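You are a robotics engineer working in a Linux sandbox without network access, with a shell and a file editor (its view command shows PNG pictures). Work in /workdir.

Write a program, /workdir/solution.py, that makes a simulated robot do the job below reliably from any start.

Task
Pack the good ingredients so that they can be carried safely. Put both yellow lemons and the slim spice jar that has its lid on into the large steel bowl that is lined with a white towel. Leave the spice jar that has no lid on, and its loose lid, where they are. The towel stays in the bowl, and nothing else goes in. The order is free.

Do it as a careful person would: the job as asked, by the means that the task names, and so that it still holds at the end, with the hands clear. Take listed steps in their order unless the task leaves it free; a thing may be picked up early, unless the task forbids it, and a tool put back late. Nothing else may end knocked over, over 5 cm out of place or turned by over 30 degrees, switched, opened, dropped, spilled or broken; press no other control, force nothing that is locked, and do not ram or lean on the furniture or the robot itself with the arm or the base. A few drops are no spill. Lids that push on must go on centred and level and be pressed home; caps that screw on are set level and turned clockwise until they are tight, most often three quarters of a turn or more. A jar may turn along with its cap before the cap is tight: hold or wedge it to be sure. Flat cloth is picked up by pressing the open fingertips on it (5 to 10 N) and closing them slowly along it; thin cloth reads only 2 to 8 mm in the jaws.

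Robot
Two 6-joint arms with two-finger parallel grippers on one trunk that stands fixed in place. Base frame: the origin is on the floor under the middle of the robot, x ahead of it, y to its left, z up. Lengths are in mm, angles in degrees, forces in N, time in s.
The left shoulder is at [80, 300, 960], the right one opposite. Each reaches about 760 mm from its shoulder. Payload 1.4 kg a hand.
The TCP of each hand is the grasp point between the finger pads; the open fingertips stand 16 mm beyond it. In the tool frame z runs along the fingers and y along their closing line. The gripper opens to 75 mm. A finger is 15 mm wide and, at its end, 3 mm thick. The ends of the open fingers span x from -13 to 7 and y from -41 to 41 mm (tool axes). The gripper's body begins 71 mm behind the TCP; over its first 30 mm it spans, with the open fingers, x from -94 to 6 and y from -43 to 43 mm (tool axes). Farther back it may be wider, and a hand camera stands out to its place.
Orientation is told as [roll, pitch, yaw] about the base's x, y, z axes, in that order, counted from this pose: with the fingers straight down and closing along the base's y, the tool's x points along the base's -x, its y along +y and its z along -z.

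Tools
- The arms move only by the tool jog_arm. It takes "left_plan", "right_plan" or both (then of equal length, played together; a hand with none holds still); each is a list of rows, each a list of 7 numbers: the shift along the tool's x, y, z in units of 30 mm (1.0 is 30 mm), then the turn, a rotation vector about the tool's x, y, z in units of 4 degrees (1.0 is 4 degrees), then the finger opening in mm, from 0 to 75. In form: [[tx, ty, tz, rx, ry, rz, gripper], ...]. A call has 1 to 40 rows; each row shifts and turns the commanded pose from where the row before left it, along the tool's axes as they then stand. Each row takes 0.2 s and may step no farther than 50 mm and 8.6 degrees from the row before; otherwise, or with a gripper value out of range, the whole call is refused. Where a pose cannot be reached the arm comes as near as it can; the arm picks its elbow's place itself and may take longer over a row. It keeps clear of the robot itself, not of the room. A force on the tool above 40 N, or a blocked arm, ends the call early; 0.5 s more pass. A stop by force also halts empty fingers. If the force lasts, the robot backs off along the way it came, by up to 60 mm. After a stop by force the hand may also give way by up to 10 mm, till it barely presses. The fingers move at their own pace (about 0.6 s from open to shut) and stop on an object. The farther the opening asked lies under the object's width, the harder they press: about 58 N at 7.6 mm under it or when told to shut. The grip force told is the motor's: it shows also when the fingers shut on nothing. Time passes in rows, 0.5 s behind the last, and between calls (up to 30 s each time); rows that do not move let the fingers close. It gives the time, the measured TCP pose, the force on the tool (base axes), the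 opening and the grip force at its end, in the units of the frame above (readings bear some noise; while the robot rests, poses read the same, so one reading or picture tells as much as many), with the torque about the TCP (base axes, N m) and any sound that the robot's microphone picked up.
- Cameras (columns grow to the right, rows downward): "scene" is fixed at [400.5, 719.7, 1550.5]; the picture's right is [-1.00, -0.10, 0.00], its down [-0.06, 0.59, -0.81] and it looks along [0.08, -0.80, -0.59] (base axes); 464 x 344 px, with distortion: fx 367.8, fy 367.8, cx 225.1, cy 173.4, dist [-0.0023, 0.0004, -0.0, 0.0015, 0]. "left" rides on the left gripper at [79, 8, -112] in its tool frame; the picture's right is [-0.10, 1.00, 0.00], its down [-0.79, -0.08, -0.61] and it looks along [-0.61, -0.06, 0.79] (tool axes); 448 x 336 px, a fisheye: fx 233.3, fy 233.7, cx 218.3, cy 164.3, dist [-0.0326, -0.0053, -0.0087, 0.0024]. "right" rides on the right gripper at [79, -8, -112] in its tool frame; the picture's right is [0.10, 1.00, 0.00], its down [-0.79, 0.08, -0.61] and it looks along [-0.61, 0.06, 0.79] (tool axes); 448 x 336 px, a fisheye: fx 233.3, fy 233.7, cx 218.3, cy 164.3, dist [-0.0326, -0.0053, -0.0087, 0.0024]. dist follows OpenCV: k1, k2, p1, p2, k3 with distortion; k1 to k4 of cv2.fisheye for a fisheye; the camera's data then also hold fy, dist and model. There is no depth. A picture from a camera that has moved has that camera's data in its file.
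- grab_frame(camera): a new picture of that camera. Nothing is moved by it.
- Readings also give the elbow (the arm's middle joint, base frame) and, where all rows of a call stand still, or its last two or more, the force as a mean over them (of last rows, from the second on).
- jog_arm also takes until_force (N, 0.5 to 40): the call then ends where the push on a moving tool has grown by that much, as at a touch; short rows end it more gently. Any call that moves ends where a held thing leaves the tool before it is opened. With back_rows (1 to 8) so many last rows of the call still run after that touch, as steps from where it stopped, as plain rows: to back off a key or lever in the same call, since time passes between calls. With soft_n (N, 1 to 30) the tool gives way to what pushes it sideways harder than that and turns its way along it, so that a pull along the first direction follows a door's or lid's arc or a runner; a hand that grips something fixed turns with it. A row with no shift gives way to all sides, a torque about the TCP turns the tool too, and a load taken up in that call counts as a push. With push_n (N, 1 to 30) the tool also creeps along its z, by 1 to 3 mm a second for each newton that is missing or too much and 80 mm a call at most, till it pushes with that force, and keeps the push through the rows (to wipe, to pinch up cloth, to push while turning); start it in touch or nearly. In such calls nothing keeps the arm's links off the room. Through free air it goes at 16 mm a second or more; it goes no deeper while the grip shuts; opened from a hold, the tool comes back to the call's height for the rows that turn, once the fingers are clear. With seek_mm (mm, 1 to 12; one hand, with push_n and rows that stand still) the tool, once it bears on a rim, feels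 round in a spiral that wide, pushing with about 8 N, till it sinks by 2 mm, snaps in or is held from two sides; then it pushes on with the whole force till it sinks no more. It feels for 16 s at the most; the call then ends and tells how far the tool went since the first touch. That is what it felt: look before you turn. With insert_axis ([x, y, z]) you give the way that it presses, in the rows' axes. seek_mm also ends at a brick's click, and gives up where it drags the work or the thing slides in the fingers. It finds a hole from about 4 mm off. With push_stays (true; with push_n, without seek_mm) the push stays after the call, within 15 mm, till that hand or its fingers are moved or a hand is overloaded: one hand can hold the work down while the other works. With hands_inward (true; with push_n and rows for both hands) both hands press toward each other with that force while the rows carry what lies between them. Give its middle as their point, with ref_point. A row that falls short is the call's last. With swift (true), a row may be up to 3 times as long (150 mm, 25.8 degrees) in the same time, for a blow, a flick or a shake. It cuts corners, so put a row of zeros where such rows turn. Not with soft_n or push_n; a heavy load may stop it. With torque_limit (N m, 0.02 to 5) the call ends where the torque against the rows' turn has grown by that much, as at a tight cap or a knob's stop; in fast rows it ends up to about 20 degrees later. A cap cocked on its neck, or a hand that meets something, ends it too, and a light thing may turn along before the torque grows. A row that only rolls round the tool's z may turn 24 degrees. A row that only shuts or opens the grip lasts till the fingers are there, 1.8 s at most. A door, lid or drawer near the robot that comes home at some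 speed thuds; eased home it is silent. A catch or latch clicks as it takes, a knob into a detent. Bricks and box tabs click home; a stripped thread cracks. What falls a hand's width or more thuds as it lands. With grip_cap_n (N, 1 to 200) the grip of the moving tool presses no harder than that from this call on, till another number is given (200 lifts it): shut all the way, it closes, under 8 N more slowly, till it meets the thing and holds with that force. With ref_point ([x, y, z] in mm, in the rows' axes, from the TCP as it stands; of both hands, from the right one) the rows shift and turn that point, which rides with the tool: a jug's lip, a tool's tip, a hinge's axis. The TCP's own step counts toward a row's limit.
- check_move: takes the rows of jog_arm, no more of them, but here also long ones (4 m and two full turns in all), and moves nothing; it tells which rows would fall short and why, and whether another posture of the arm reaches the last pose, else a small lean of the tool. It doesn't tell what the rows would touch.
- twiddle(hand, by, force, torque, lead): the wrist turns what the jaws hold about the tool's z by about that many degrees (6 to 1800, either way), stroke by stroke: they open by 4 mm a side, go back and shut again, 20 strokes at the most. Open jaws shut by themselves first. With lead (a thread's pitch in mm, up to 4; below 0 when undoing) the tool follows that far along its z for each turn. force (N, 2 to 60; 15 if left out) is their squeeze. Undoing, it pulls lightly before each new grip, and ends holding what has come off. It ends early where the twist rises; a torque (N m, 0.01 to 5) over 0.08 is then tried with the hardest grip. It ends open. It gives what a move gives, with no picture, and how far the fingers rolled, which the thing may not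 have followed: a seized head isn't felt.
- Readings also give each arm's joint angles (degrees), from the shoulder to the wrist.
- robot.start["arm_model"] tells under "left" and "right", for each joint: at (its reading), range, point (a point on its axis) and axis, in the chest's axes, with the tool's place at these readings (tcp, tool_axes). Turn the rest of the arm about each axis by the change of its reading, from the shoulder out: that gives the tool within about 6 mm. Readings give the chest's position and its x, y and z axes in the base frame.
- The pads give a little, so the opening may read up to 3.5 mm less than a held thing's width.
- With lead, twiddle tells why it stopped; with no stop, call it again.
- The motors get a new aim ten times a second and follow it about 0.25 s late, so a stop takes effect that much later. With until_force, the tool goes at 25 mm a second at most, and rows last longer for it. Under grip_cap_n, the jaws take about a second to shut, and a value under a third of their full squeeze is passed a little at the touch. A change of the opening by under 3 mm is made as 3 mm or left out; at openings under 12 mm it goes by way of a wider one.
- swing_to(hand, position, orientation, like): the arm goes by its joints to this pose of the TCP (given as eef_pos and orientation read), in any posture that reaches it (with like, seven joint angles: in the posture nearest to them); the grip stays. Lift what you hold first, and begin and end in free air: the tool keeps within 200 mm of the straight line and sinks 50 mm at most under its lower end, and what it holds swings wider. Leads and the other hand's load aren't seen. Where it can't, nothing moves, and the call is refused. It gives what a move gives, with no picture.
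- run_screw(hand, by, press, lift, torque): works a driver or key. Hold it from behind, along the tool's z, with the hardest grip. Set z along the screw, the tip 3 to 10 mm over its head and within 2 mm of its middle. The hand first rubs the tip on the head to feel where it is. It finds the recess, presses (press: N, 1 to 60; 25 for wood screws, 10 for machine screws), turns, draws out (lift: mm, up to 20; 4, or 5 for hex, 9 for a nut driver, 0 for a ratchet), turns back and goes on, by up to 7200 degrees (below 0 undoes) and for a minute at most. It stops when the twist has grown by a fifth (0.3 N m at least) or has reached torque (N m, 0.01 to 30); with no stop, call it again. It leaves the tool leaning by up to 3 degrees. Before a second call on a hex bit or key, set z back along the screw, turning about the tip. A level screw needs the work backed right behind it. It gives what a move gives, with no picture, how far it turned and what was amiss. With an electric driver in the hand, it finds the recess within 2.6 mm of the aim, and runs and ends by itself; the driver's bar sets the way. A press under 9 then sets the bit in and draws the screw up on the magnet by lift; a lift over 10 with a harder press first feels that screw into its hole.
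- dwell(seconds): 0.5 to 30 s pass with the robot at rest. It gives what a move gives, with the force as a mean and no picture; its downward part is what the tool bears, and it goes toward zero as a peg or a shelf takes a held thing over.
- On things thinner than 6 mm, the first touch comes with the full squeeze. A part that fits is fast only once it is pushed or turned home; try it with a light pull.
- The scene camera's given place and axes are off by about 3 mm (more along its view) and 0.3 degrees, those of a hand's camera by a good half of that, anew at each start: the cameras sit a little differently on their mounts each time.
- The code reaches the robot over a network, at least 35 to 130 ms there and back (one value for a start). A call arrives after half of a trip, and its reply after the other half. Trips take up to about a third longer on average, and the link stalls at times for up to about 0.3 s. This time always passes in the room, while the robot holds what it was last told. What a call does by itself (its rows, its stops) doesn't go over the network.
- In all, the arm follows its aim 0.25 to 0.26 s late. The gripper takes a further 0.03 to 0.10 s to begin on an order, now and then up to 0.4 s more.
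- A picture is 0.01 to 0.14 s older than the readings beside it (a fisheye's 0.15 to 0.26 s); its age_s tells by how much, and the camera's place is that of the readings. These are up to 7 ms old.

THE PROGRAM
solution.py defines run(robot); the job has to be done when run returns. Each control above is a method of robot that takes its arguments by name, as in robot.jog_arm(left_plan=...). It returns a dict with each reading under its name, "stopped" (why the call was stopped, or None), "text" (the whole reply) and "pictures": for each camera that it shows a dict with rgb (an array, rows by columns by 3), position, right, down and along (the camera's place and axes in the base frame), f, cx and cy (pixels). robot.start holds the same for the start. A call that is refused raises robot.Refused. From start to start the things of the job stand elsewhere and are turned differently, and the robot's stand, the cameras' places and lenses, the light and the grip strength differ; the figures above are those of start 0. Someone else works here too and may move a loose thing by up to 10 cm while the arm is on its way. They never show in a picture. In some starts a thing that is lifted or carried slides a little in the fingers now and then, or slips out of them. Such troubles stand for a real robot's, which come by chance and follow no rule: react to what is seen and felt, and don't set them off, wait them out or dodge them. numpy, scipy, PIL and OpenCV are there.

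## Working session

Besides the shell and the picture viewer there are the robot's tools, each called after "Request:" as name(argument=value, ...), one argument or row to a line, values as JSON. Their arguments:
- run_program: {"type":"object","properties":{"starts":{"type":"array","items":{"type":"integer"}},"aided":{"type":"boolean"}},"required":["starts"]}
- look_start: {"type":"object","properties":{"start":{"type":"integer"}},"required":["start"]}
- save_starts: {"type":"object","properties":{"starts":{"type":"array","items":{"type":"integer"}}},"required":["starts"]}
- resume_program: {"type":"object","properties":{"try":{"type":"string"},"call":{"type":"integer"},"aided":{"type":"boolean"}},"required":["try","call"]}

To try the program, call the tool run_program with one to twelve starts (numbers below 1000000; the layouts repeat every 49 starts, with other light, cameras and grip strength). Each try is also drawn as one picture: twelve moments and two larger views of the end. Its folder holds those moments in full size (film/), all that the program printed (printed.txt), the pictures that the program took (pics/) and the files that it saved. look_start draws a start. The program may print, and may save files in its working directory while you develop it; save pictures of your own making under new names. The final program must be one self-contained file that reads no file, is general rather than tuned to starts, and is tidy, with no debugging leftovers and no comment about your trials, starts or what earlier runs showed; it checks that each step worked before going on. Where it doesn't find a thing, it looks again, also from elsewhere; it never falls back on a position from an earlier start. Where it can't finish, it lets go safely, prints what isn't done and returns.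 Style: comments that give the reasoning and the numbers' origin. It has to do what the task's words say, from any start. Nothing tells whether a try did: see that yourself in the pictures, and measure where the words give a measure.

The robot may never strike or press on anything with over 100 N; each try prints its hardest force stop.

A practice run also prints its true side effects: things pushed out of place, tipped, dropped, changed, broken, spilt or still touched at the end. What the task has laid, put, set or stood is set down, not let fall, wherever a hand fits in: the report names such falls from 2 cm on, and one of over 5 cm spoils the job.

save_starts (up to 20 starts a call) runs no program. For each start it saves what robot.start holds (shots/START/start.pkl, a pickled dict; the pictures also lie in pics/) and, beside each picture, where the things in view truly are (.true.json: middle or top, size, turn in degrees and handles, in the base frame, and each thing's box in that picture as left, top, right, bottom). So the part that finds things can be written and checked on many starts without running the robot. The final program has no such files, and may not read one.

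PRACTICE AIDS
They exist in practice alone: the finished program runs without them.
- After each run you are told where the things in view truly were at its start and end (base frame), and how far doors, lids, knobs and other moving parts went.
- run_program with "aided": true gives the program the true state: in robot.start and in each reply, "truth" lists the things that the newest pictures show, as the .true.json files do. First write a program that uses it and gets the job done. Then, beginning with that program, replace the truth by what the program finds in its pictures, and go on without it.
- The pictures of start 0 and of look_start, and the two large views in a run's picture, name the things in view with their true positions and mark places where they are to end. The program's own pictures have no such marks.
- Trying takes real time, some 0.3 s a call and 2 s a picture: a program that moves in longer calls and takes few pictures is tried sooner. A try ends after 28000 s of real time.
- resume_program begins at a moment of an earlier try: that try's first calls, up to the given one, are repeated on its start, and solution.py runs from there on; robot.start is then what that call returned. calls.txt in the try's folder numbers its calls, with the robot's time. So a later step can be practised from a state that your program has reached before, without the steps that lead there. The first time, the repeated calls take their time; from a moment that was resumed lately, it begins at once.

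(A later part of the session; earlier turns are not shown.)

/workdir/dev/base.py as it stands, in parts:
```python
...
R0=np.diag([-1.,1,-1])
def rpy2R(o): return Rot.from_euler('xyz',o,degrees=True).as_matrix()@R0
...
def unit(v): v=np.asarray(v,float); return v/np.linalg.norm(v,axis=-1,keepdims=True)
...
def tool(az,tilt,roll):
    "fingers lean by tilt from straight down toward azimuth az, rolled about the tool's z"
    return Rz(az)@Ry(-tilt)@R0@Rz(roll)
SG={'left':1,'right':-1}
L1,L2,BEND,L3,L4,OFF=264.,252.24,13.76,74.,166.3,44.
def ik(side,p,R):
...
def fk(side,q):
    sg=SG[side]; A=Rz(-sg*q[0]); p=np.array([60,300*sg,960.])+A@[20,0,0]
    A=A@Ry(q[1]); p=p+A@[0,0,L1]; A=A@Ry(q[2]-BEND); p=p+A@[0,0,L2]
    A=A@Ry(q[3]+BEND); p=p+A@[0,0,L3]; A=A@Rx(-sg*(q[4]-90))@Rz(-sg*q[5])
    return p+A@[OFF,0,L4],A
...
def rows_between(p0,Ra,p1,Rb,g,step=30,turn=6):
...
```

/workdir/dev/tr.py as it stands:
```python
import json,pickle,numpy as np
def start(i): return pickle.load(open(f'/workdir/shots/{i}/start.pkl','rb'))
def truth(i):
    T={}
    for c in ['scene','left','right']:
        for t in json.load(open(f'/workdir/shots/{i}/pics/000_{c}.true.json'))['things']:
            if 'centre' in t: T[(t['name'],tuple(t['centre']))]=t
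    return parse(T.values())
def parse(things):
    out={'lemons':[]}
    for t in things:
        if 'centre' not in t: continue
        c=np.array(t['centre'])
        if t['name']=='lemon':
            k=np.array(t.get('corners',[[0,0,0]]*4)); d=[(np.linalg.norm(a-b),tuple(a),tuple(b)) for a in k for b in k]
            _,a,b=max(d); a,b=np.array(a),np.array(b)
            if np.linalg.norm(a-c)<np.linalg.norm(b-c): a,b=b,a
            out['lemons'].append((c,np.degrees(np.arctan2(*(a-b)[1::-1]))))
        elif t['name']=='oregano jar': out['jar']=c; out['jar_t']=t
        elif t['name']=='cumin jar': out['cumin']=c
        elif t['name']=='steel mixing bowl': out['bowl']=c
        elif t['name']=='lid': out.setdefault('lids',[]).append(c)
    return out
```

View /workdir/view/a.png

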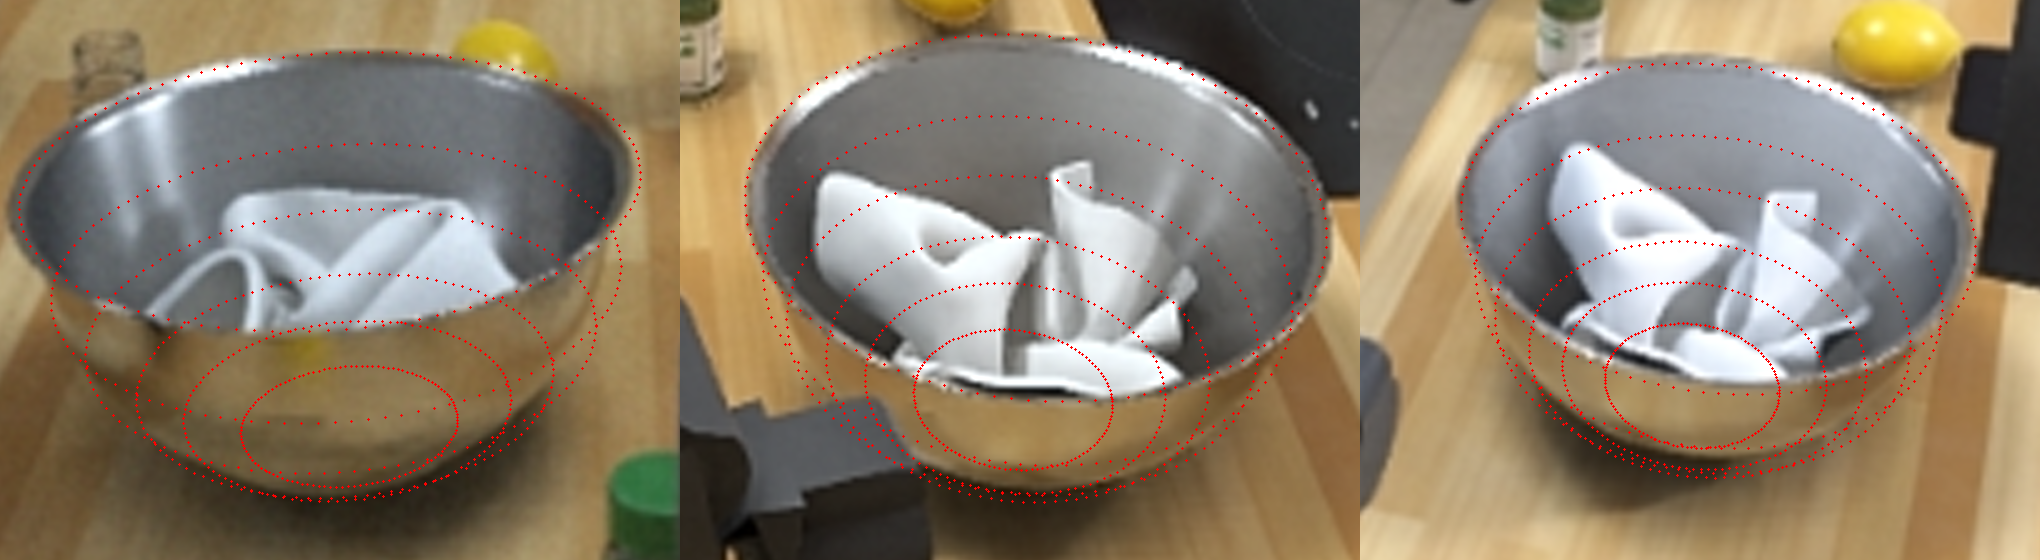

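```bash
cd /workdir/dev; cat > geo.py <<'EOF'
TOP=875.
def tools(az,tilt,roll):
    g=np.stack(np.meshgrid(az,-np.asarray(tilt),roll,indexing='ij'),-1).reshape(-1,3).astype(float)
    return Rot.from_euler('ZY',g[:,:2],degrees=True).as_matrix()@R0@Rot.from_euler('z',g[:,2],degrees=True).as_matrix(),g*[1,-1,1]
def hand_balls(opening):
    h=opening/2; B=[]
    for s in (-1,1):
        B+=[(x,s*(h+y),z,r) for x,y,z,r in [(3,1.5,14,2),(-8,1.5,14,2),(1,2,0,4),(-18,2,0,4),(0,7,-20,6),(-36,5,-20,6),
            (0,13,-38,6),(-30,12,-38,6),(-60,6,-38,6),(0,19,-54,6),(-30,18,-54,6),(-58,14,-54,6),(-82,6,-52,6)]]
    B+=[(x,y,-70,10) for x in (-84,-57,-31,-4) for y in (-33,0,33)]
    B+=[(-82,y,-90,12) for y in (-12,12)]
    B+=[(-44,0,z,30) for z in (-100,-125,-150,-175)]
    B+=[(x,0,-117,7) for x in (0,20,40,60)]+[(84,0,-119,21)]
    return np.array(B,float)
def bowl_gap(P,bowl):
    r=np.hypot(P[...,0]-bowl[0],P[...,1]-bowl[1]); h=P[...,2]-TOP-125
    k=np.hypot(r/123,np.minimum(h,0)/135); g=np.hypot(r/123**2,np.minimum(h,0)/135**2)+1e-9
    wall=np.where(h<0,np.abs(k*(k-1)/g)-1.5,1e3)
    return np.minimum(wall,np.hypot(r-126,h+3)-4)
LIM=np.array([[-148,173],[-88,118],[2,175],[-88,88],[2,178],[-118,118.]])
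def reach_ok(side,p,R,m=4,dmax=508):
    q,d=ik(side,p,R)
    return ((q>LIM[:,0]+m)&(q<LIM[:,1]-m)).all(-1)&(d<dmax),q,d
EOF
cat > a1.py <<'EOF'
exec(open('base.py').read()); exec(open('geo.py').read())
R,g=tools(np.arange(-90,31,10),np.arange(10,71,3),np.arange(-180,180,8))
B=hand_balls(70); off=np.einsum('nij,mj->nmi',R,B[:,:3])
for bowl in [(530,0),(580,0),(630,0),(580,-100),(630,-50)]:
  for z in (915,930,945,960):
    out=[]
    for dx,dy in [(0,0),(-30,20),(20,30),(-20,-30),(30,-20)]:
        p=np.array([bowl[0]+dx,bowl[1]+dy,z]); ok,q,d=reach_ok('left',p,R)
        P=off[ok]+p
        cl=(np.minimum(bowl_gap(P,bowl),P[...,2]-TOP-4)-B[:,3]).min(1); i=cl.argmax()
        out.append(f'{cl[i]:4.0f} {g[ok][i].astype(int)}')
    print(bowl,z,' |'.join(out))
EOF
python3 a1.py
```

```text
(530, 0) 915   11 [-70  16  76] |   2 [-10  16  76] |   9 [ 20  22 156] |   9 [ -90   22 -172] |   8 [ -50   22 -132]
(530, 0) 930   17 [-80  19  68] |  13 [-20  16  68] |  22 [-10  22 100] |  22 [ -60   22 -108] |  22 [-40  22 108]
(530, 0) 945   20 [-70  22  60] |  19 [-10  22  52] |  35 [-10  25 100] |  35 [ -60   25 -100] |  34 [-10  28 -92]
(530, 0) 960   25 [-60  25  60] |  27 [-10  25  28] |  42 [-20  25  84] |  42 [-60  28 -92] |  40 [  0  28 -84]
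(580, 0) 915    5 [-60  25  84] |  -0 [10 37 -4] |   6 [-20  25 108] |   5 [ -60   28 -124] |   4 [ -40   31 -124]
(580, 0) 930    8 [-20  28 -76] |   9 [-20  28  44] |  19 [-20  28 100] |  18 [ -40   28 -100] |  18 [ -30   31 -116]
(580, 0) 945   11 [-60  31  76] |  18 [-20  31  28] |  30 [-20  31 100] |  29 [ -40   28 -100] |  30 [-50  34  92]
(580, 0) 960   18 [-20  34 -68] |  24 [-40  37 -12] |  36 [-30  31  84] |  34 [-50  37 -92] |  33 [-10  37 -92]
(630, 0) 915   -0 [-40  46  20] |  -1 [-30  43   4] |   2 [-20  34 116] |   1 [ -30   34 -108] |  -1 [  0  64 -28]
(630, 0) 930    0 [-10  37 -84] |   1 [-20  40  36] |  15 [-20  37 108] |  13 [ -50   40 -108] |  13 [ -20   43 -108]
(630, 0) 945    3 [-50  40  84] |  10 [-20  40  36] |  23 [-20  40 100] |  20 [ -50   43 -100] |  21 [ -20   43 -108]
(630, 0) 960    7 [-50  43  76] |  18 [-20  43  20] |  28 [-20  43  92] |  27 [-30  40 -84] |  28 [ -10   46 -100]
(580, -100) 915   -1 [-20  58 -12] |  -1 [-30  43   4] |   0 [-30  37 108] |   0 [ -40   37 -108] |  -1 [  0  64 -28]
(580, -100) 930   -1 [-50  49  20] |   1 [-40  40 -36] |  10 [-40  37 100] |   9 [ -40   40 -100] |  12 [ -20   46 -100]
(580, -100) 945    1 [-70  43  84] |   9 [-30  43   4] |  17 [-40  40  92] |  20 [ -50   43 -100] |  19 [ -20   49 -100]
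(580, -100) 960    7 [-20  43 -76] |  16 [-30  46  12] |  25 [-30  43  92] |  26 [-40  43 -92] |  24 [-50  49 100]
(630, -50) 915   -1 [-50  58 -12] |  -1 [-30  43   4] |  -0 [-20  58  28] |  -0 [-40  55 -44] |  -2 [-60  64  28]
(630, -50) 930   -2 [-20  55  52] |  -1 [-30  58 -12] |   8 [-40  40 100] |   7 [ -40   43 -100] |   4 [-40  49 108]
(630, -50) 945   -1 [-20  46 -84] |   7 [-20  46  36] |  16 [-30  43 100] |  17 [-30  43 -92] |  13 [-50  52 100]
(630, -50) 960    1 [-60  46  84] |  15 [-30  49  12] |  23 [-30  46  92] |  22 [-30  46 -84] |  23 [-50  52 100]
```

```bash
cd /workdir/dev; cat > plan.py <<'EOF'
def link_balls(side,q):
    sg=SG[side]; a=np.radians(q); az=-sg*a[...,0]
    def way(t): return np.stack([np.sin(t)*np.cos(az),np.sin(t)*np.sin(az),np.cos(t)],-1)
    sh=np.array([60,300*sg,960.])+20*way(np.pi/2+0*az)
    el=sh+L1*way(a[...,1]); wr=el+L2*way(a[...,1]+a[...,2]-np.radians(BEND))
    pit=a[...,1]+a[...,2]+a[...,3]; W=wr+L3*way(pit)
    return np.stack([(sh+el)/2,el,el*.75+wr*.25,(el+wr)/2,el*.25+wr*.75,wr,W+65*way(pit-np.pi/2)],-2),np.array([45,55,45,45,40,42,42.])
class Thing:
    def __init__(s,kind,c,axis): s.kind=kind; s.c=np.array(c,float); s.axis=unit(axis)
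    def balls(s):
        if s.kind=='lemon': return np.array([[*(s.c+s.axis*t),r] for t,r in ((-11,26.5),(0,29),(11,26.5),(32,13))])
        if s.kind=='lid': return np.array([[*s.c,20]])
        return np.array([[*(s.c+s.axis*t),23.5] for t in (-32,-16,0,18,35)])
def gaps(P,r,bowl,things,inside=False):
    g=bowl_gap(P,bowl)
    if inside:
        out=(np.hypot(np.hypot(P[...,0]-bowl[0],P[...,1]-bowl[1])/123,(P[...,2]-TOP-125)/135)>1)&(P[...,2]<TOP+115)
        g=np.minimum(np.where(out,-g,g),P[...,2]-TOP-4)
    for t in things:
        for b in t.balls(): g=np.minimum(g,np.linalg.norm(P-b[:3],axis=-1)-b[3])
    return (g-r).min(-1)
def place_balls(B,p,R): return np.einsum('...ij,mj->...mi',R,B[:,:3])+np.asarray(p)[...,None,:]
def grid(side,p):
    az=np.degrees(np.arctan2(p[1]-300*SG[side],p[0]-60))
    return tools(az+np.arange(-90,91,7.5),np.arange(0,76,3.),np.arange(-180,180,6.))
GRIP=np.array([-5,0,-2.])
def plan_grasp(side,t,bowl,others):
    R,g=grid(side,t.c); y=R[:,:,1]
    skew=np.degrees(np.arcsin(np.abs(y@t.axis))); slope=np.degrees(np.arcsin(np.abs(y[:,2])))
    keep=(skew<(25 if t.kind=='lemon' else 3))&(slope<20); R,g,skew,slope=R[keep],g[keep],skew[keep],slope[keep]
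    c=t.c+(t.axis*5 if t.kind=='jar' else 0)
    p=c-R@GRIP
    ok,q,d=reach_ok(side,p,R); ok&=reach_ok(side,p-R[:,:,2]*90,R)[0]
    R,g,skew,slope,p,q,d=[a[ok] for a in (R,g,skew,slope,p,q,d)]
    if not len(R): return None
    B=hand_balls(75); P=place_balls(B,p,R)
    low=(P[...,2]-B[:,3]-TOP); tip=B[:,2]>-5
    floor=np.minimum(low[:,tip].min(1)+10,low[:,~tip].min(1))
    cl=np.min([gaps(P-R[:,None,:,2]*b,B[:,3],bowl,others) for b in (0,30,60,90)],0)
    cl=np.minimum(cl,gaps(*link_balls(side,q),bowl,others+[t]))
    cl=np.minimum(cl,floor)
    cost=0.02*skew**2+0.04*slope**2+0.06*np.maximum(25-cl,0)**2+0.02*np.maximum(d-490,0)**2+0.0005*q[:,5]**2
    cost+=0.004*(g[:,1]-(55 if t.kind=='jar' else 20))**2*(4 if t.kind=='jar' else 1)
    i=cost.argmin()
    return dict(p=p[i],R=R[i],g=g[i],q=q[i],cl=cl[i],skew=skew[i],slope=slope[i],cost=cost[i],d=d[i])
def plan_place(side,held,bowl,packed,opening):
    "held: Thing in tool frame"
    R,g=tools(np.degrees(np.arctan2(bowl[1]-300*SG[side],bowl[0]-60))+np.arange(-40,41,10),np.arange(15,64,3.),np.arange(-150,151,10.))
    B=hand_balls(opening); H=held.balls(); best=None
    oB=place_balls(B,np.zeros(3),R); oH=place_balls(H,np.zeros(3),R); oc=R@held.c
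    steep=np.degrees(np.arcsin(np.abs((R@held.axis)[:,2])))
    for dx,dy in [(0,0)]+[(r*np.cos(a),r*np.sin(a)) for r in (20,40) for a in np.radians(np.arange(0,360,30))]:
        alive=np.arange(len(R))
        for z in np.arange(990,905,-7.):
            p=np.array([bowl[0]+dx,bowl[1]+dy,z])-oc[alive]
            ok,q,d=reach_ok(side,p,R[alive]); i=alive[ok]; p=p[ok]
            cl=gaps(oB[i]+p[:,None],B[:,3],bowl,packed,True); ch=gaps(oH[i]+p[:,None],H[:,3],bowl,packed,True)
            good=(cl>6)&(ch>0)
            alive=np.setdiff1d(alive,i[~good])
            if not good.any(): continue
            cost=(z-905)+0.03*np.maximum(25-cl,0)**2+0.1*np.hypot(dx,dy)+(0.01*steep[i]**2 if held.kind=='jar' else 0)+0.01*np.maximum(d[ok]-490,0)**2
            cost=np.where(good,cost,1e9); j=cost.argmin()
            if best is None or cost[j]<best['cost']:
                best=dict(cost=cost[j],p=p[j],R=R[i[j]],g=g[i[j]],cl=cl[j],ch=ch[j],off=(round(dx),round(dy)),z=z,steep=steep[i[j]],q=q[ok][j])
    return best
EOF
cat > a2.py <<'EOF'
for f in ('base','geo','plan'): exec(open(f+'.py').read())
import tr,time
for i in range(40):
    T=tr.truth(i); b=T['bowl']
    th=[Thing('jar',T['jar'],[0,0,1])]+[Thing('lemon',c,[np.cos(np.radians(a)),np.sin(np.radians(a)),0]) for c,a in T['lemons']]
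    cu=[Thing('open',b+[140,-200,-12],[0,0,1]),Thing('lid',b+[120,-280,-53],[0,0,1])]
    s=''
    for t in th:
        side='left' if t.c[1]>b[1] else 'right'; t0=time.time()
        r=plan_grasp(side,t,b,[o for o in th if o is not t]+cu)
        s+=f"| {t.kind[0]} {r['g'].astype(int)} cl{r['cl']:.0f} sk{r['skew']:.0f} sl{r['slope']:.0f} c{r['cost']:.0f} " if r else '| NONE '
    print(i,s)
print(time.time()-t0)
for b in [(580,0),(630,-50)]:
    t0=time.time()
    r=plan_place('left',Thing('lemon',GRIP,[1,0,0]),b,[],70); r.pop('R'); print(r,time.time()-t0)
    r=plan_place('left',Thing('jar',GRIP+[4,0,3],[-.82,0,-.57]),b,[],58); r.pop('R'); print(r)
EOF
python3 a2.py | sed 's/np.float64//g'
```

```text
0 | j [-18  54   0] cl31 sk0 sl0 c0 | l [-30  27   0] cl18 sk4 sl0 c4 | l [-26  12   0] cl19 sk0 sl0 c3 
1 | j [-5 54  0] cl31 sk0 sl0 c0 | l [-44  21   0] cl18 sk9 sl0 c5 | l [-46  18   0] cl18 sk0 sl0 c4 
2 | j [ 4 54  0] cl31 sk0 sl0 c0 | l [ 39  42 150] cl-11 sk25 sl20 c119 | l [-43  21   0] cl18 sk2 sl0 c4 
3 | j [-71  54   0] cl25 sk0 sl0 c2 | l [-18  45 -12] cl8 sk2 sl8 c23 | l [-64  18   0] cl18 sk5 sl0 c5 
4 | j [ 0 54  0] cl31 sk0 sl0 c0 | l [-51  48   6] cl16 sk22 sl4 c23 | l [  67   30 -180] cl21 sk3 sl0 c7 
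5 | j [ 0 54  0] cl31 sk0 sl0 c0 | l [ -5  27 -12] cl13 sk9 sl5 c12 | l [-31  12   0] cl19 sk4 sl0 c4 
6 | j [-8 54  0] cl31 sk0 sl0 c0 | l [ 37  30 150] cl11 sk20 sl14 c39 | l [ -76   24 -168] cl17 sk6 sl5 c10 
7 | j [-9 54  0] cl31 sk0 sl0 c0 | l [-42  54  24] cl8 sk24 sl19 c51 | l [62 45 -6] cl16 sk17 sl4 c16 
8 | j [-4 54  0] cl31 sk0 sl0 c0 | l [-55  27   0] cl18 sk2 sl0 c5 | l [-1 24  0] cl18 sk3 sl0 c3 
9 | j [-1 54  0] cl31 sk0 sl0 c0 | l [-39  51  12] cl13 sk21 sl9 c28 | l [44 12  0] cl19 sk4 sl0 c4 
10 | j [-4 54  0] cl31 sk0 sl0 c0 | l [17 36 -6] cl16 sk4 sl4 c8 | l [-59  27   0] cl18 sk1 sl0 c5 
11 | j [-3 54  0] cl31 sk0 sl0 c0 | l [-14  18   0] cl18 sk13 sl0 c6 | l [-70   9   0] cl19 sk1 sl0 c5 
12 | j [-15  54   0] cl31 sk0 sl0 c0 | l [-69  36   0] cl18 sk6 sl0 c6 | l [-54  18   0] cl18 sk3 sl0 c4 
13 | j [ 1 54  0] cl31 sk0 sl0 c0 | l [ 11  39 -12] cl14 sk25 sl8 c25 | l [19 12  0] cl19 sk2 sl0 c3 
14 | j [-17  54   0] cl31 sk0 sl0 c0 | l [ 19  51 -12] cl13 sk7 sl9 c18 | l [-33  24   0] cl18 sk1 sl0 c3 
15 | j [-1 54  0] cl31 sk0 sl0 c0 | l [ 32  36 -12] cl10 sk19 sl7 c27 | l [-64  48   0] cl19 sk5 sl0 c8 
16 | j [-9 54  0] cl31 sk0 sl0 c0 | l [-54  75  18] cl-44 sk23 sl17 c328 | l [-24  36   0] cl18 sk1 sl0 c4 
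17 | j [-8 54  0] cl31 sk0 sl0 c0 | l [17 30  0] cl17 sk12 sl0 c9 | l [-51  18   0] cl18 sk3 sl0 c4 
18 | j [-2 54  0] cl31 sk0 sl0 c0 | l [-30  36   0] cl18 sk2 sl0 c4 | l [ 6 21  0] cl18 sk1 sl0 c3 
19 | j [ 5 54  0] cl31 sk0 sl0 c0 | l [-61  48   0] cl19 sk13 sl0 c11 | l [-15  12   0] cl19 sk3 sl0 c3 
20 | j [-1 54  0] cl31 sk0 sl0 c0 | l [41 39  0] cl17 sk6 sl0 c7 | l [-41  33   0] cl18 sk4 sl0 c4 
21 | j [ 1 54  0] cl31 sk0 sl0 c0 | l [  6  21 -12] cl15 sk2 sl4 c7 | l [-1 12  0] cl19 sk3 sl0 c3 
22 | j [-11  54   0] cl31 sk0 sl0 c0 | l [-3 33  0] cl18 sk11 sl0 c6 | l [20 12  0] cl19 sk1 sl0 c3 
23 | j [-16  54   0] cl31 sk0 sl0 c0 | l [  9  12 126] cl13 sk11 sl10 c20 | l [38 12  0] cl19 sk1 sl0 c4 
24 | j [-13  54   0] cl31 sk0 sl0 c0 | l [-30  48   6] cl16 sk18 sl4 c18 | l [-34  33   0] cl18 sk2 sl0 c4 
25 | j [ 7 54  0] cl31 sk0 sl0 c0 | l [ 2 24  0] cl18 sk3 sl0 c3 | l [ -75   24 -174] cl19 sk7 sl2 c8 
26 | j [-60  51   0] cl23 sk0 sl0 c2 | l [ 46  27 -12] cl14 sk14 sl5 c14 | l [27 12  0] cl19 sk2 sl0 c3 
27 | j [ 0 54  0] cl31 sk0 sl0 c0 | l [-46  15  12] cl14 sk6 sl3 c10 | l [-19  21   0] cl18 sk2 sl0 c3 
28 | j [-13  54   0] cl31 sk0 sl0 c0 | l [  1  33 -12] cl14 sk0 sl7 c11 | l [ 8 12  0] cl19 sk1 sl0 c3 
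29 | j [-38  54   0] cl25 sk0 sl0 c0 | l [-56  48   6] cl16 sk24 sl4 c22 | l [  84   30 -180] cl21 sk1 sl0 c6 
30 | j [ 0 54  0] cl31 sk0 sl0 c0 | l [-29  42   0] cl19 sk3 sl0 c5 | l [68 27  0] cl18 sk2 sl0 c6 
31 | j [ 4 54  0] cl31 sk0 sl0 c0 | l [ 12  21 -36] cl10 sk22 sl12 c30 | l [  68   30 -180] cl21 sk5 sl0 c6 
32 | j [ 6 54  0] cl31 sk0 sl0 c0 | l [ 49  21 156] cl14 sk11 sl8 c17 | l [78 48  0] cl19 sk12 sl0 c10 
33 | j [ 6 54  0] cl31 sk0 sl0 c0 | l [ 9 18  0] cl18 sk3 sl0 c3 | l [88 12  0] cl19 sk7 sl0 c6 
34 | j [-36  54   0] cl26 sk0 sl0 c0 | l [ 0 39  0] cl19 sk2 sl0 c4 | l [ 67  33 174] cl18 sk9 sl3 c10 
35 | j [-13  54   0] cl31 sk0 sl0 c0 | l [-3 48  0] cl19 sk21 sl0 c14 | l [22 36  0] cl18 sk0 sl0 c4 
36 | j [-13  54   0] cl31 sk0 sl0 c0 | l [ 61  39 -18] cl11 sk10 sl11 c23 | l [-55  27   0] cl18 sk12 sl0 c7 
37 | j [-12  54   0] cl31 sk0 sl0 c0 | l [-15  18   0] cl18 sk3 sl0 c3 | l [40 36  0] cl18 sk1 sl0 c5 
38 | j [ 1 54  0] cl31 sk0 sl0 c0 | l [-9 27  0] cl18 sk3 sl0 c3 | l [-11  18   6] cl17 sk0 sl2 c5 
39 | j [-7 54  0] cl31 sk0 sl0 c0 | l [ 2 33 -6] cl16 sk22 sl3 c16 | l [-64  27   0] cl18 sk10 sl0 c7 
0.21594572067260742
{'cost': (24.964096588096005), 'p': array([594.5,  20.2, 919. ]), 'g': array([-30.,  27., 110.]), 'cl': (8.706753353924), 'ch': (12.0), 'off': (10, 17), 'z': (920.0), 'steep': (8.932681650733596), 'q': array([  31.8,   52.1,   50.7,   50.2,   90.8, -108.3])} 1.0883288383483887
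{'cost': (26.48313618322063), 'p': array([589.4, -18. , 921. ]), 'g': array([ -30.,   30., -110.]), 'cl': (11.928025625939323), 'ch': (3.4269119879622885), 'off': (10, -17), 'z': (920.0), 'steep': (20.72508046616248), 'q': array([ 26.6,  53.8,  48.7,  47.6,  88.3, 107.1])}
{'cost': (38.471023822685034), 'p': array([629.8, -95.4, 926.8]), 'g': array([ -31.6,   45. , -110. ]), 'cl': (7.384059372621522), 'ch': (15.902926542877346), 'off': (0, -40), 'z': (927.0), 'steep': (13.995445358891411), 'q': array([ 31.3,  65.5,  34.5,  35. ,  89.8, 109.8])} 0.7093088626861572
{'cost': (43.502680711788365), 'p': array([629.1, -90.6, 934.9]), 'g': array([ -31.6,   45. , -110. ]), 'cl': (10.576447216642677), 'ch': (1.9124709374230378), 'off': (0, -40), 'z': (934.0), 'steep': (11.830384007277061), 'q': array([ 30.9,  64. ,  35.6,  35.4,  89.5, 109.5])}
```

```bash
cd /workdir/dev; cat > e2.py <<'EOF'
LOG=[]
class Arm:
    def __init__(s,robot,side):
        s.robot=robot; s.side=side; s.grip=75; s.read(robot.start); s.cp,s.cR=s.p,s.R
    def read(s,r):
        s.r=r; s.p=np.array(r[s.side+'_eef_pos']); s.R=rpy2R(r[s.side+'_orientation']); s.q=np.array(r[s.side+'_joint angles'])[[0,1,3,4,5,6]]
        s.f=np.array(r[s.side+'_ft_force']); s.opening=r[s.side+'_opening']
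    def follow(s,poses,step=35,turn=7,tag='',**kw):
        rows=[]; p,R=s.cp,s.cR
        for p1,R1 in poses: rows+=rows_between(p,R,p1,R1,s.grip,step,turn); p,R=p1,R1
        for i in range(0,len(rows),40):
            r=s.robot.jog_arm(**{s.side+'_plan':rows[i:i+40]},**kw); s.read(r)
            if r['stopped']: break
        e=s.p-p; ea=Rot.from_matrix(s.R@R.T).as_rotvec(degrees=True)
        print(f"{r['clock']:.1f}",s.side,tag,len(rows),'p',s.p,'err',e,ea,'f',s.f,'open',s.opening,r[s.side+'_finger_force'],r['stopped'],[v for k,v in r.items() if 'reach' in k or 'sound' in k])
        s.cp,s.cR=(s.p,s.R) if r['stopped'] else (p,R)
        return r['stopped']
    def joints(s,qs,**kw):
        poses=[]; q0=ik(s.side,s.cp,s.cR)[0]
        for q1 in qs:
            n=int(np.ceil(max(np.abs(q1-q0).max()/5,np.linalg.norm(fk(s.side,q1)[0]-fk(s.side,q0)[0])/25,1)))
            poses+=[fk(s.side,q0+(q1-q0)*(k+1)/n) for k in range(n)]; q0=q1
        return s.follow(poses,step=45,turn=8.4,**kw)
    def lowest(s,q,held):
        B=hand_balls(75)
        if held is not None: B=np.vstack([B,held.balls()])
        return (place_balls(B,*fk(s.side,q))[:,2]-B[:,3]).min()
    def raised(s,q,held,z=TOP+145):
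        q=q.copy()
        while s.lowest(q,held)<z: q[1]-=1
        return q
    def travel(s,q1,held=None,**kw):
        q0=ik(s.side,s.cp,s.cR)[0]; a,b=s.raised(q0,held),s.raised(q1,held)
        return s.joints([a]+[s.raised(a+(b-a)*t,held) for t in (.25,.5,.75)]+[b,q1],**kw)
    def fingers(s,g,**kw):
        s.grip=g; return s.follow([(s.cp,s.cR)]*2,tag='grip',**kw)
def snap(robot,arm,tag,cams=None):
    for cam in cams or (arm.side,):
        r=robot.grab_frame(camera=cam); LOG.append(dict(tag=tag,cam=cam,side=arm.side,pic=r['pictures'][cam],truth=r.get('truth'),p=arm.p,R=arm.R,q=arm.q,opening=arm.opening))
    return r
def run(robot):
  try:
    arms={s:Arm(robot,s) for s in SG}
    for s,a in arms.items():
        a.follow([(a.p+[0,0,130],a.R)],tag='up')
        a.travel(ik(s,[400,SG[s]*280,1140],tool(-SG[s]*5,28,0))[0],tag='survey')
    seen=[]
    for s,a in arms.items(): seen+=snap(robot,a,'survey')['truth']
    seen+=snap(robot,a,'survey',['scene'])['truth']
    T=parse({(t['name'],tuple(t['centre'])):t for t in seen if 'centre' in t}.values()); b=T['bowl']
    th=[Thing('lemon',c,[np.cos(np.radians(a)),np.sin(np.radians(a)),0]) for c,a in T['lemons']]+[Thing('jar',T['jar'],[0,0,1])]
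    cu=[Thing('open',b+[140,-200,-12],[0,0,1]),Thing('lid',b+[120,-280,-53],[0,0,1])]
    park={s:ik(s,[330,SG[s]*450,1100],tool(SG[s]*30,25,0))[0] for s in SG}
    for s,a in arms.items(): a.travel(park[s],tag='park')
    for t in th[::-1]:
        side='left' if t.c[1]>b[1] else 'right'; a=arms[side]
        g=plan_grasp(side,t,b,[o for o in th if o is not t]+cu); print('GRASP',t.kind,g['g'],g['cl'],g['skew'],g['slope'])
        z=g['R'][:,2]
        a.travel(ik(side,g['p']-z*90,g['R'])[0],tag='pre'); snap(robot,a,'pre90_'+t.kind,[side,'scene'])
        a.follow([(g['p']-z*45,g['R'])],step=15,tag='pre45'); snap(robot,a,'pre45_'+t.kind)
        a.follow([(g['p'],g['R'])],step=8,tag='in',until_force=15); snap(robot,a,'pre0_'+t.kind)
        a.fingers(0,grip_cap_n=25); snap(robot,a,'held_'+t.kind)
        held=Thing(t.kind,a.R.T@(t.c-a.p),a.R.T@t.axis)
        pl=plan_place(side,held,b,[],min(75,a.opening+14)); print('PLACE',{k:v for k,v in pl.items() if k!='R'})
        a.travel(a.raised(pl['q'],held),held,tag='over'); snap(robot,a,'over_'+t.kind,[side,'scene'])
        q=a.raised(pl['q'],held,TOP+100); a.joints([q],tag='lower')
        while q[1]<pl['q'][1]:
            q[1]=min(q[1]+0.7,pl['q'][1])
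            st=a.follow([fk(side,q)],step=4,tag='down',until_force=8)
            if st: break
        r=snap(robot,a,'down_'+t.kind,[side,'scene']); print([(x['name'],x.get('centre')) for x in r['truth']])
        a.fingers(min(75,a.opening+14)); r=snap(robot,a,'released_'+t.kind,[side,'scene']); print([(x['name'],x.get('centre')) for x in r['truth']])
        a.joints([a.raised(ik(side,a.cp,a.cR)[0],None)],tag='out'); snap(robot,a,'out_'+t.kind); a.grip=75
        a.travel(park[side],tag='park'); r=snap(robot,a,'after_'+t.kind,['scene']); print([(x['name'],x.get('centre')) for x in r['truth']])
        th.remove(t)
  finally:
    pickle.dump(LOG,open('log.pkl','wb'))
EOF
sed -n '/^def parse/,$p' tr.py > trp.py; cat base.py geo.py plan.py trp.py e2.py > ../solution.py
```

```text
(no output)
```

Request:
run_program(
  starts=[1],
  aided=true,
)

```text
start 1: the program ran to its end; ended at 100 s after 78 calls; force stops 0; side effects: lemon was dropped, not set down; lemon was let fall 7 cm into its place; lemon was let fall 4 cm into its place; picture: runs/005_start1/film.png
truly, at the start (base frame, mm): oregano jar middle [466.0, 260.0, 925.0], turned 105.0 degrees; lemon middle [565.0, 235.0, 903.0]; lemon middle [549.0, -310.0, 903.0]; lid middle [466.0, 260.0, 969.0], turned 105.0 degrees; white dish towel middle [576.0, -1.0, 919.0], its own corners [[532.0, 42.0, 892.0], [547.0, -53.0, 890.0], [638.0, -30.0, 919.0], [625.0, 78.0, 956.0]], 20% lying open; steel mixing bowl middle [580.0, 0.0, 937.0], turned -90.0 degrees; cumin jar middle [720.0, -200.0, 925.0], turned -90.0 degrees
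truly, at the end (base frame, mm): oregano jar middle [575.0, 8.0, 915.0], turned 159.0 degrees; steel bowl top [580.0, 0.0, 879.0], turned -90.0 degrees; lemon middle [600.0, -59.0, 932.0]; lemon middle [637.0, 14.0, 925.0]
None []
78.1 left pre45 3 p [558.3 251.2 950.4] err [ 6.8 -1.3 10.2] [-0.9 -2.4 -0.3] f [1.2 1.2 1.5] open 75.0 0.1 None []
80.6 left in 6 p [570.8 237.4 911.2] err [ 8.1 -0.6 12.1] [-1.  -2.1 -0.1] f [-6.5  1.8 -0.3] open 75.0 0.1 None []
82.7 left grip 2 p [572.2 237.6 908.8] err [ 9.5 -0.4  9.7] [-1.  -2.3 -0. ] f [7.1 0.3 4.6] open 52.7 22.7 None []
PLACE {'cost': np.float64(17.718139135508093), 'p': array([590.5,  10.3, 919.5]), 'g': array([-30.,  27., 100.]), 'cl': np.float64(9.857482124474132), 'ch': np.float64(2.25163595375318), 'off': (10, 17), 'z': np.float64(913.0), 'steep': np.float64(28.49773405197034), 'q': array([ 33.2,  55.6,  43.3,  54.1,  91.5, -97.2])}
88.3 left over 20 p [ 581.9   15.4 1059.2] err [-2.3  1.  -2.5] [-0.4  0.4 -0. ] f [-6.   4.8 -3.8] open 52.4 21.5 None []
89.5 left lower 2 p [ 588.7   12.4 1020.3] err [-0.3  1.1 -1. ] [-0.4  0.2  0.1] f [ 2.9 -1.6  0. ] open 52.4 21.3 None []
90.7 left down 2 p [ 587.1   11.9 1015.5] err [-2.5  1.   1.3] [-0.6  0.4  0. ] f [ 1.9 -2.   0.4] open 52.4 21.7 stopped in row 2 (left hand): the force on the tool changed by as much as was asked; the commanded pose now lies on the row's line, as far along as the tool got []
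[('oregano jar', [579.0, 8.0, 915.0]), ('lemon', [590.0, 13.0, 1007.0]), ('lemon', [638.0, 14.0, 927.0]), ('steel mixing bowl', [580.0, 0.0, 937.0]), ('lid', [596.0, 49.0, 920.0]), ('white dish towel', [571.0, 2.0, 908.0]), ('cumin jar', [720.0, -200.0, 925.0]), ('white mixing spoon', [945.0, 131.0, 982.0]), ('big glass mixing bowl', [960.0, 15.0, 935.0]), ('biga dough', [960.0, 9.0, 898.0])]
92.0 left grip 2 p [ 586.6   11.8 1015.2] err [-0.5 -0.1 -0.3] [0.1 0.1 0. ] f [ 1.3 -0.3  0.5] open 66.7 0.1 None []
[('oregano jar', [575.0, 8.0, 915.0]), ('steel bowl', None), ('lemon', [600.0, -59.0, 932.0]), ('lemon', [637.0, 14.0, 925.0]), ('steel mixing bowl', [580.0, 0.0, 937.0]), ('lid', [595.0, 47.0, 922.0]), ('white dish towel', [569.0, 3.0, 907.0]), ('cumin jar', [720.0, -200.0, 925.0]), ('white mixing spoon', [945.0, 131.0, 982.0]), ('big glass mixing bowl', [960.0, 15.0, 935.0]), ('biga dough', [960.0, 9.0, 898.0])]
93.4 left out 3 p [ 582.8   14.9 1059. ] err [ 1.6 -0.8 -6.7] [0.2 0.2 0.1] f [-7.3  5.6 -4.8] open 66.7 0.0 None []
99.5 left park 26 p [ 333.6  446.5 1096.6] err [ 3.6 -3.5 -3.4] [-0.  -0.8 -0.3] f [0.7 0.1 0.4] open 75.0 0.0 None []
[('oregano jar', [575.0, 8.0, 915.0]), ('steel bowl', None), ('lemon', [600.0, -59.0, 932.0]), ('lemon', [637.0, 14.0, 925.0])]
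```

```bash
cd /workdir; cut -c1-190 runs/005_start1/printed.txt | head -62 | sed 's/np.float64//g; s/ None \[\]//'
```

```text
1.4 left up 4 p [ 305.3  300.3 1011.6] err [-1.5 -1.2 -3.9] [ 0.   1.  -0.1] f [-2.4  0.3 -4. ] open 75.0 0.1
4.2 left survey 11 p [ 399.9  280.3 1141. ] err [-0.1  0.3  1. ] [ 0.1 -0.1  0.3] f [-3.9  1.1 -4.3] open 75.0 0.0
5.5 right up 4 p [ 305.1 -298.9 1009.9] err [-1.5 -0.2 -4.8] [-0.   0.8  0. ] f [-2.2  1.5 -2.7] open 75.0 0.2
8.3 right survey 11 p [ 398.5 -281.6 1141.1] err [-1.5 -1.6  1.1] [ 0.  -0.3 -0.6] f [-3.1 -0.9 -4.3] open 75.0 0.1
11.2 left park 10 p [ 330.9  450.8 1100.8] err [0.9 0.8 0.8] [-0.2  0.6 -0.4] f [1.6 1.1 1.7] open 75.0 0.0
13.8 right park 10 p [ 330.2 -449.7 1100.2] err [0.2 0.3 0.2] [0.2 0.5 0.3] f [ 1.6 -1.1  0.8] open 75.0 0.0
GRASP jar [-5.6 54.   0. ] 30.768362018849075 0.0 0.0
18.9 left pre 22 p [391.6 266.9 977.4] err [-0.6 -0.4 -0.3] [-0.1 -0.1  0.1] f [-0.5 -0.5  1.9] open 75.0 0.0
20.4 left pre45 4 p [425.5 263.7 946.9] err [-3.   0.  -4.3] [0.  0.7 0.1] f [-5.8 -1.3  0.1] open 75.0 0.0
22.9 left in 6 p [460.3 260.4 920.8] err [-4.4  0.3 -4. ] [-0.   0.6  0.2] f [-3.1  0.1  0.4] open 75.0 0.0
25.4 left grip 2 p [460.8 260.1 921. ] err [-3.9 -0.  -3.8] [-0.1  0.6  0.2] f [-4.6  0.6 -0.2] open 42.2 24.9
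PLACE {'cost': (25.216907518334448), 'p': array([588.2, -22.7, 923.3]), 'g': array([ -40.,   30., -120.]), 'cl': (12.999000621860635), 'ch': (4.261320406060452)
33.7 left over 33 p [ 579.4  -14.7 1060.4] err [-0.9  4.2 -8.1] [1.3 1.1 0.4] f [-6.8  4.2 -4.3] open 42.2 25.2
35.1 left lower 3 p [ 583.5  -18.1 1014.4] err [-3.3  3.9 -2.6] [1.  0.9 0.3] f [-13.3   6.4  -6.3] open 42.2 25.1
36.2 left down 2 p [ 580.7  -16.6 1006.6] err [-6.7  5.7 -3.1] [1.5 1.7 0.3] f [-1.1  0.7 -1. ] open 42.2 25.2 stopped in row 2 (left hand): the force on the tool changed by as much as was a
[('oregano jar', [585.0, -4.0, 996.0]), ('lemon', [565.0, 235.0, 903.0]), ('lemon', [549.0, -310.0, 903.0]), ('lid', [580.0, 37.0, 1011.0]), ('steel mixing bowl', [580.0, 0.0, 937.0]), ('whi
37.6 left grip 2 p [ 583.1  -17.6 1006.9] err [ 2.4 -1.   0.3] [-0.3 -0.6  0.1] f [ 5.2 -2.8  2. ] open 56.1 0.1
[('oregano jar', [577.0, 9.0, 916.0]), ('lemon', [565.0, 235.0, 903.0]), ('lemon', [549.0, -310.0, 903.0]), ('steel mixing bowl', [580.0, 0.0, 937.0]), ('white dish towel', [572.0, 4.0, 911.
39.0 left out 3 p [ 576.3  -13.9 1065.5] err [ 2.9 -0.8 -2.1] [-0.4 -0.7  0.1] f [10.7 -4.6  3.7] open 56.1 0.1
45.0 left park 26 p [ 332.9  449.1 1095.2] err [ 2.9 -0.9 -4.8] [-0.7 -1.6  0. ] f [3.1 0.8 3.5] open 75.0 0.0
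[('oregano jar', [577.0, 9.0, 916.0]), ('lemon', [565.0, 235.0, 903.0]), ('lemon', [549.0, -310.0, 903.0])]
GRASP lemon [-46.2  18.    0. ] 18.310959784277998 0.2166882863534328 0.0
49.0 right pre 16 p [ 525.8 -286.8  985.1] err [-1.1  0.2 -0. ] [ 0.4 -0.3  0.4] f [6.8 0.5 3.5] open 75.0 0.0
50.6 right pre45 4 p [ 533.7 -294.4  937.3] err [-2.8  2.6 -5.1] [0.2 1.  0.3] f [6.7 1.  2.1] open 75.0 0.2
53.0 right in 6 p [ 546.  -304.4  904.4] err [-0.1  2.6  4.8] [ 0.  -0.5  0.3] f [-0.4  0.6  1.9] open 75.0 0.2
55.1 right grip 2 p [ 544.8 -304.9  900.4] err [-1.3  2.1  0.8] [0.1 0.1 0.3] f [-5.7  0.1  0.9] open 52.4 22.6
PLACE {'cost': (20.90040990019077), 'p': array([579. ,  26.7, 915.1]), 'g': array([ 50.,  30., 130.]), 'cl': (6.098823825656723), 'ch': (1.2038030951656538), 'o
61.4 right over 23 p [ 565.6   20.2 1050.6] err [-7.4 -3.7 -8.2] [-1.3  1.6 -0.1] f [-3.4 -1.6 -1.5] open 52.4 21.3
62.6 right lower 2 p [ 571.5   24.1 1012. ] err [-6.5 -2.1 -6. ] [-0.7  1.3  0.1] f [5.7 2.  0.6] open 52.4 21.3
63.6 right down 2 p [ 569.7   23.7 1009. ] err [-8.9 -2.8 -1.8] [-0.9  1.3  0.1] f [ 0.6 -0.2 -0.2] open 52.4 21.3 stopped in row 2 (right hand): the force on the tool changed by as much as 
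[('oregano jar', [577.0, 9.0, 916.0]), ('lemon', [565.0, 235.0, 903.0]), ('lemon', [572.0, 13.0, 994.0]), ('steel mixing bowl', [580.0, 0.0, 937.0]), ('lid', [591.0, 50.0, 922.0]), ('white d
65.0 right grip 2 p [ 570.    24.  1009.1] err [0.3 0.3 0.1] [ 0.  -0.1  0.1] f [1.7 1.8 1.3] open 66.3 0.1
[('oregano jar', [579.0, 8.0, 915.0]), ('lemon', [565.0, 235.0, 903.0]), ('lemon', [638.0, 14.0, 927.0]), ('steel mixing bowl', [580.0, 0.0, 937.0]), ('lid', [596.0, 49.0, 919.0]), ('white d
66.3 right out 3 p [ 564.3   20.9 1053.4] err [ 0.5 -0.  -5.9] [-0.1  0.1 -0.1] f [9.8 4.4 3.3] open 66.3 0.1
72.6 right park 26 p [ 335.  -447.7 1096.4] err [ 5.   2.3 -3.6] [ 0.4 -0.8  0.3] f [2.6 0.3 0.4] open 75.0 0.1
[('oregano jar', [579.0, 8.0, 915.0]), ('lemon', [565.0, 235.0, 903.0]), ('lemon', [638.0, 14.0, 927.0])]
GRASP lemon [-52.3  24.    0. ] 18.129379533111887 1.7371187757604665 0.0
76.8 left pre 17 p [544.  267.  987.9] err [3.7 0.1 6.5] [-0.6 -1.9  0.2] f [-0.5  1.  -1.5] open 75.0 0.0
78.1 left pre45 3 p [558.3 251.2 950.4] err [ 6.8 -1.3 10.2] [-0.9 -2.4 -0.3] f [1.2 1.2 1.5] open 75.0 0.1
80.6 left in 6 p [570.8 237.4 911.2] err [ 8.1 -0.6 12.1] [-1.  -2.1 -0.1] f [-6.5  1.8 -0.3] open 75.0 0.1
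82.7 left grip 2 p [572.2 237.6 908.8] err [ 9.5 -0.4  9.7] [-1.  -2.3 -0. ] f [7.1 0.3 4.6] open 52.7 22.7
PLACE {'cost': (17.718139135508093), 'p': array([590.5,  10.3, 919.5]), 'g': array([-30.,  27., 100.]), 'cl': (9.857482124474132), 'ch': (2.25163595375318), 'of
88.3 left over 20 p [ 581.9   15.4 1059.2] err [-2.3  1.  -2.5] [-0.4  0.4 -0. ] f [-6.   4.8 -3.8] open 52.4 21.5
89.5 left lower 2 p [ 588.7   12.4 1020.3] err [-0.3  1.1 -1. ] [-0.4  0.2  0.1] f [ 2.9 -1.6  0. ] open 52.4 21.3
90.7 left down 2 p [ 587.1   11.9 1015.5] err [-2.5  1.   1.3] [-0.6  0.4  0. ] f [ 1.9 -2.   0.4] open 52.4 21.7 stopped in row 2 (left hand): the force on the tool changed by as much as wa
[('oregano jar', [579.0, 8.0, 915.0]), ('lemon', [590.0, 13.0, 1007.0]), ('lemon', [638.0, 14.0, 927.0]), ('steel mixing bowl', [580.0, 0.0, 937.0]), ('lid', [596.0, 49.0, 920.0]), ('white d
92.0 left grip 2 p [ 586.6   11.8 1015.2] err [-0.5 -0.1 -0.3] [0.1 0.1 0. ] f [ 1.3 -0.3  0.5] open 66.7 0.1
[('oregano jar', [575.0, 8.0, 915.0]), ('steel bowl', None), ('lemon', [600.0, -59.0, 932.0]), ('lemon', [637.0, 14.0, 925.0]), ('steel mixing bowl', [580.0, 0.0, 937.0]), ('lid', [595.0, 47
93.4 left out 3 p [ 582.8   14.9 1059. ] err [ 1.6 -0.8 -6.7] [0.2 0.2 0.1] f [-7.3  5.6 -4.8] open 66.7 0.0
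99.5 left park 26 p [ 333.6  446.5 1096.6] err [ 3.6 -3.5 -3.4] [-0.  -0.8 -0.3] f [0.7 0.1 0.4] open 75.0 0.0
[('oregano jar', [575.0, 8.0, 915.0]), ('steel bowl', None), ('lemon', [600.0, -59.0, 932.0]), ('lemon', [637.0, 14.0, 925.0])]
```

View /workdir/runs/005_start1/film.png

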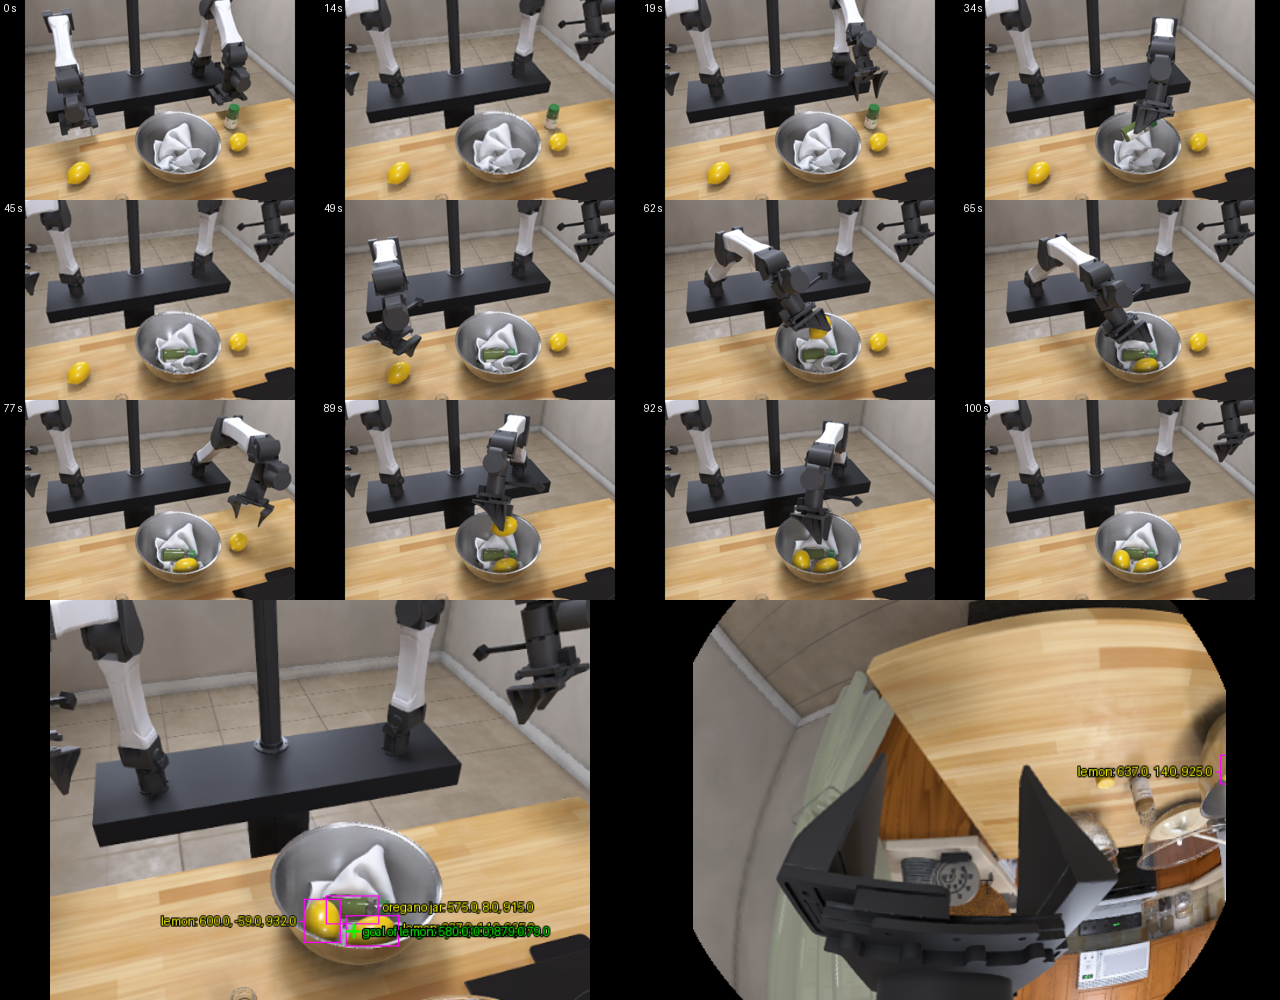

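```bash
cd /workdir/dev; cat > mont.py <<'EOF'
import cv2,numpy as np
def mont(ims,cols,name='a',scale=1):
    H=max(i.shape[0] for i in ims); W=max(i.shape[1] for i in ims)
    ims=[cv2.copyMakeBorder(np.ascontiguousarray(i),0,H-i.shape[0],0,W-i.shape[1],0) for i in ims]
    while len(ims)%cols: ims.append(ims[0]*0)
    im=np.vstack([np.hstack(ims[k:k+cols]) for k in range(0,len(ims),cols)])
    if scale!=1: im=cv2.resize(im,None,fx=scale,fy=scale,interpolation=cv2.INTER_AREA if scale<1 else cv2.INTER_CUBIC)
    cv2.imwrite(f'/workdir/view/{name}.png',im)
def lab(rgb,text):
    im=np.ascontiguousarray(rgb[:,:,::-1]).copy(); cv2.putText(im,text,(4,im.shape[0]-6),0,0.5,(0,255,255),1); return im
EOF
python3 -c "
from mont import *
import pickle
L=pickle.load(open('../runs/005_start1/log.pkl','rb'))
mont([lab(e['pic']['rgb'],e['tag']+' '+e['cam']) for e in L if e['cam']!='scene' and not e['tag'].startswith(('down','rele','held'))][:16],4)
"
```

```text
(no output)
```

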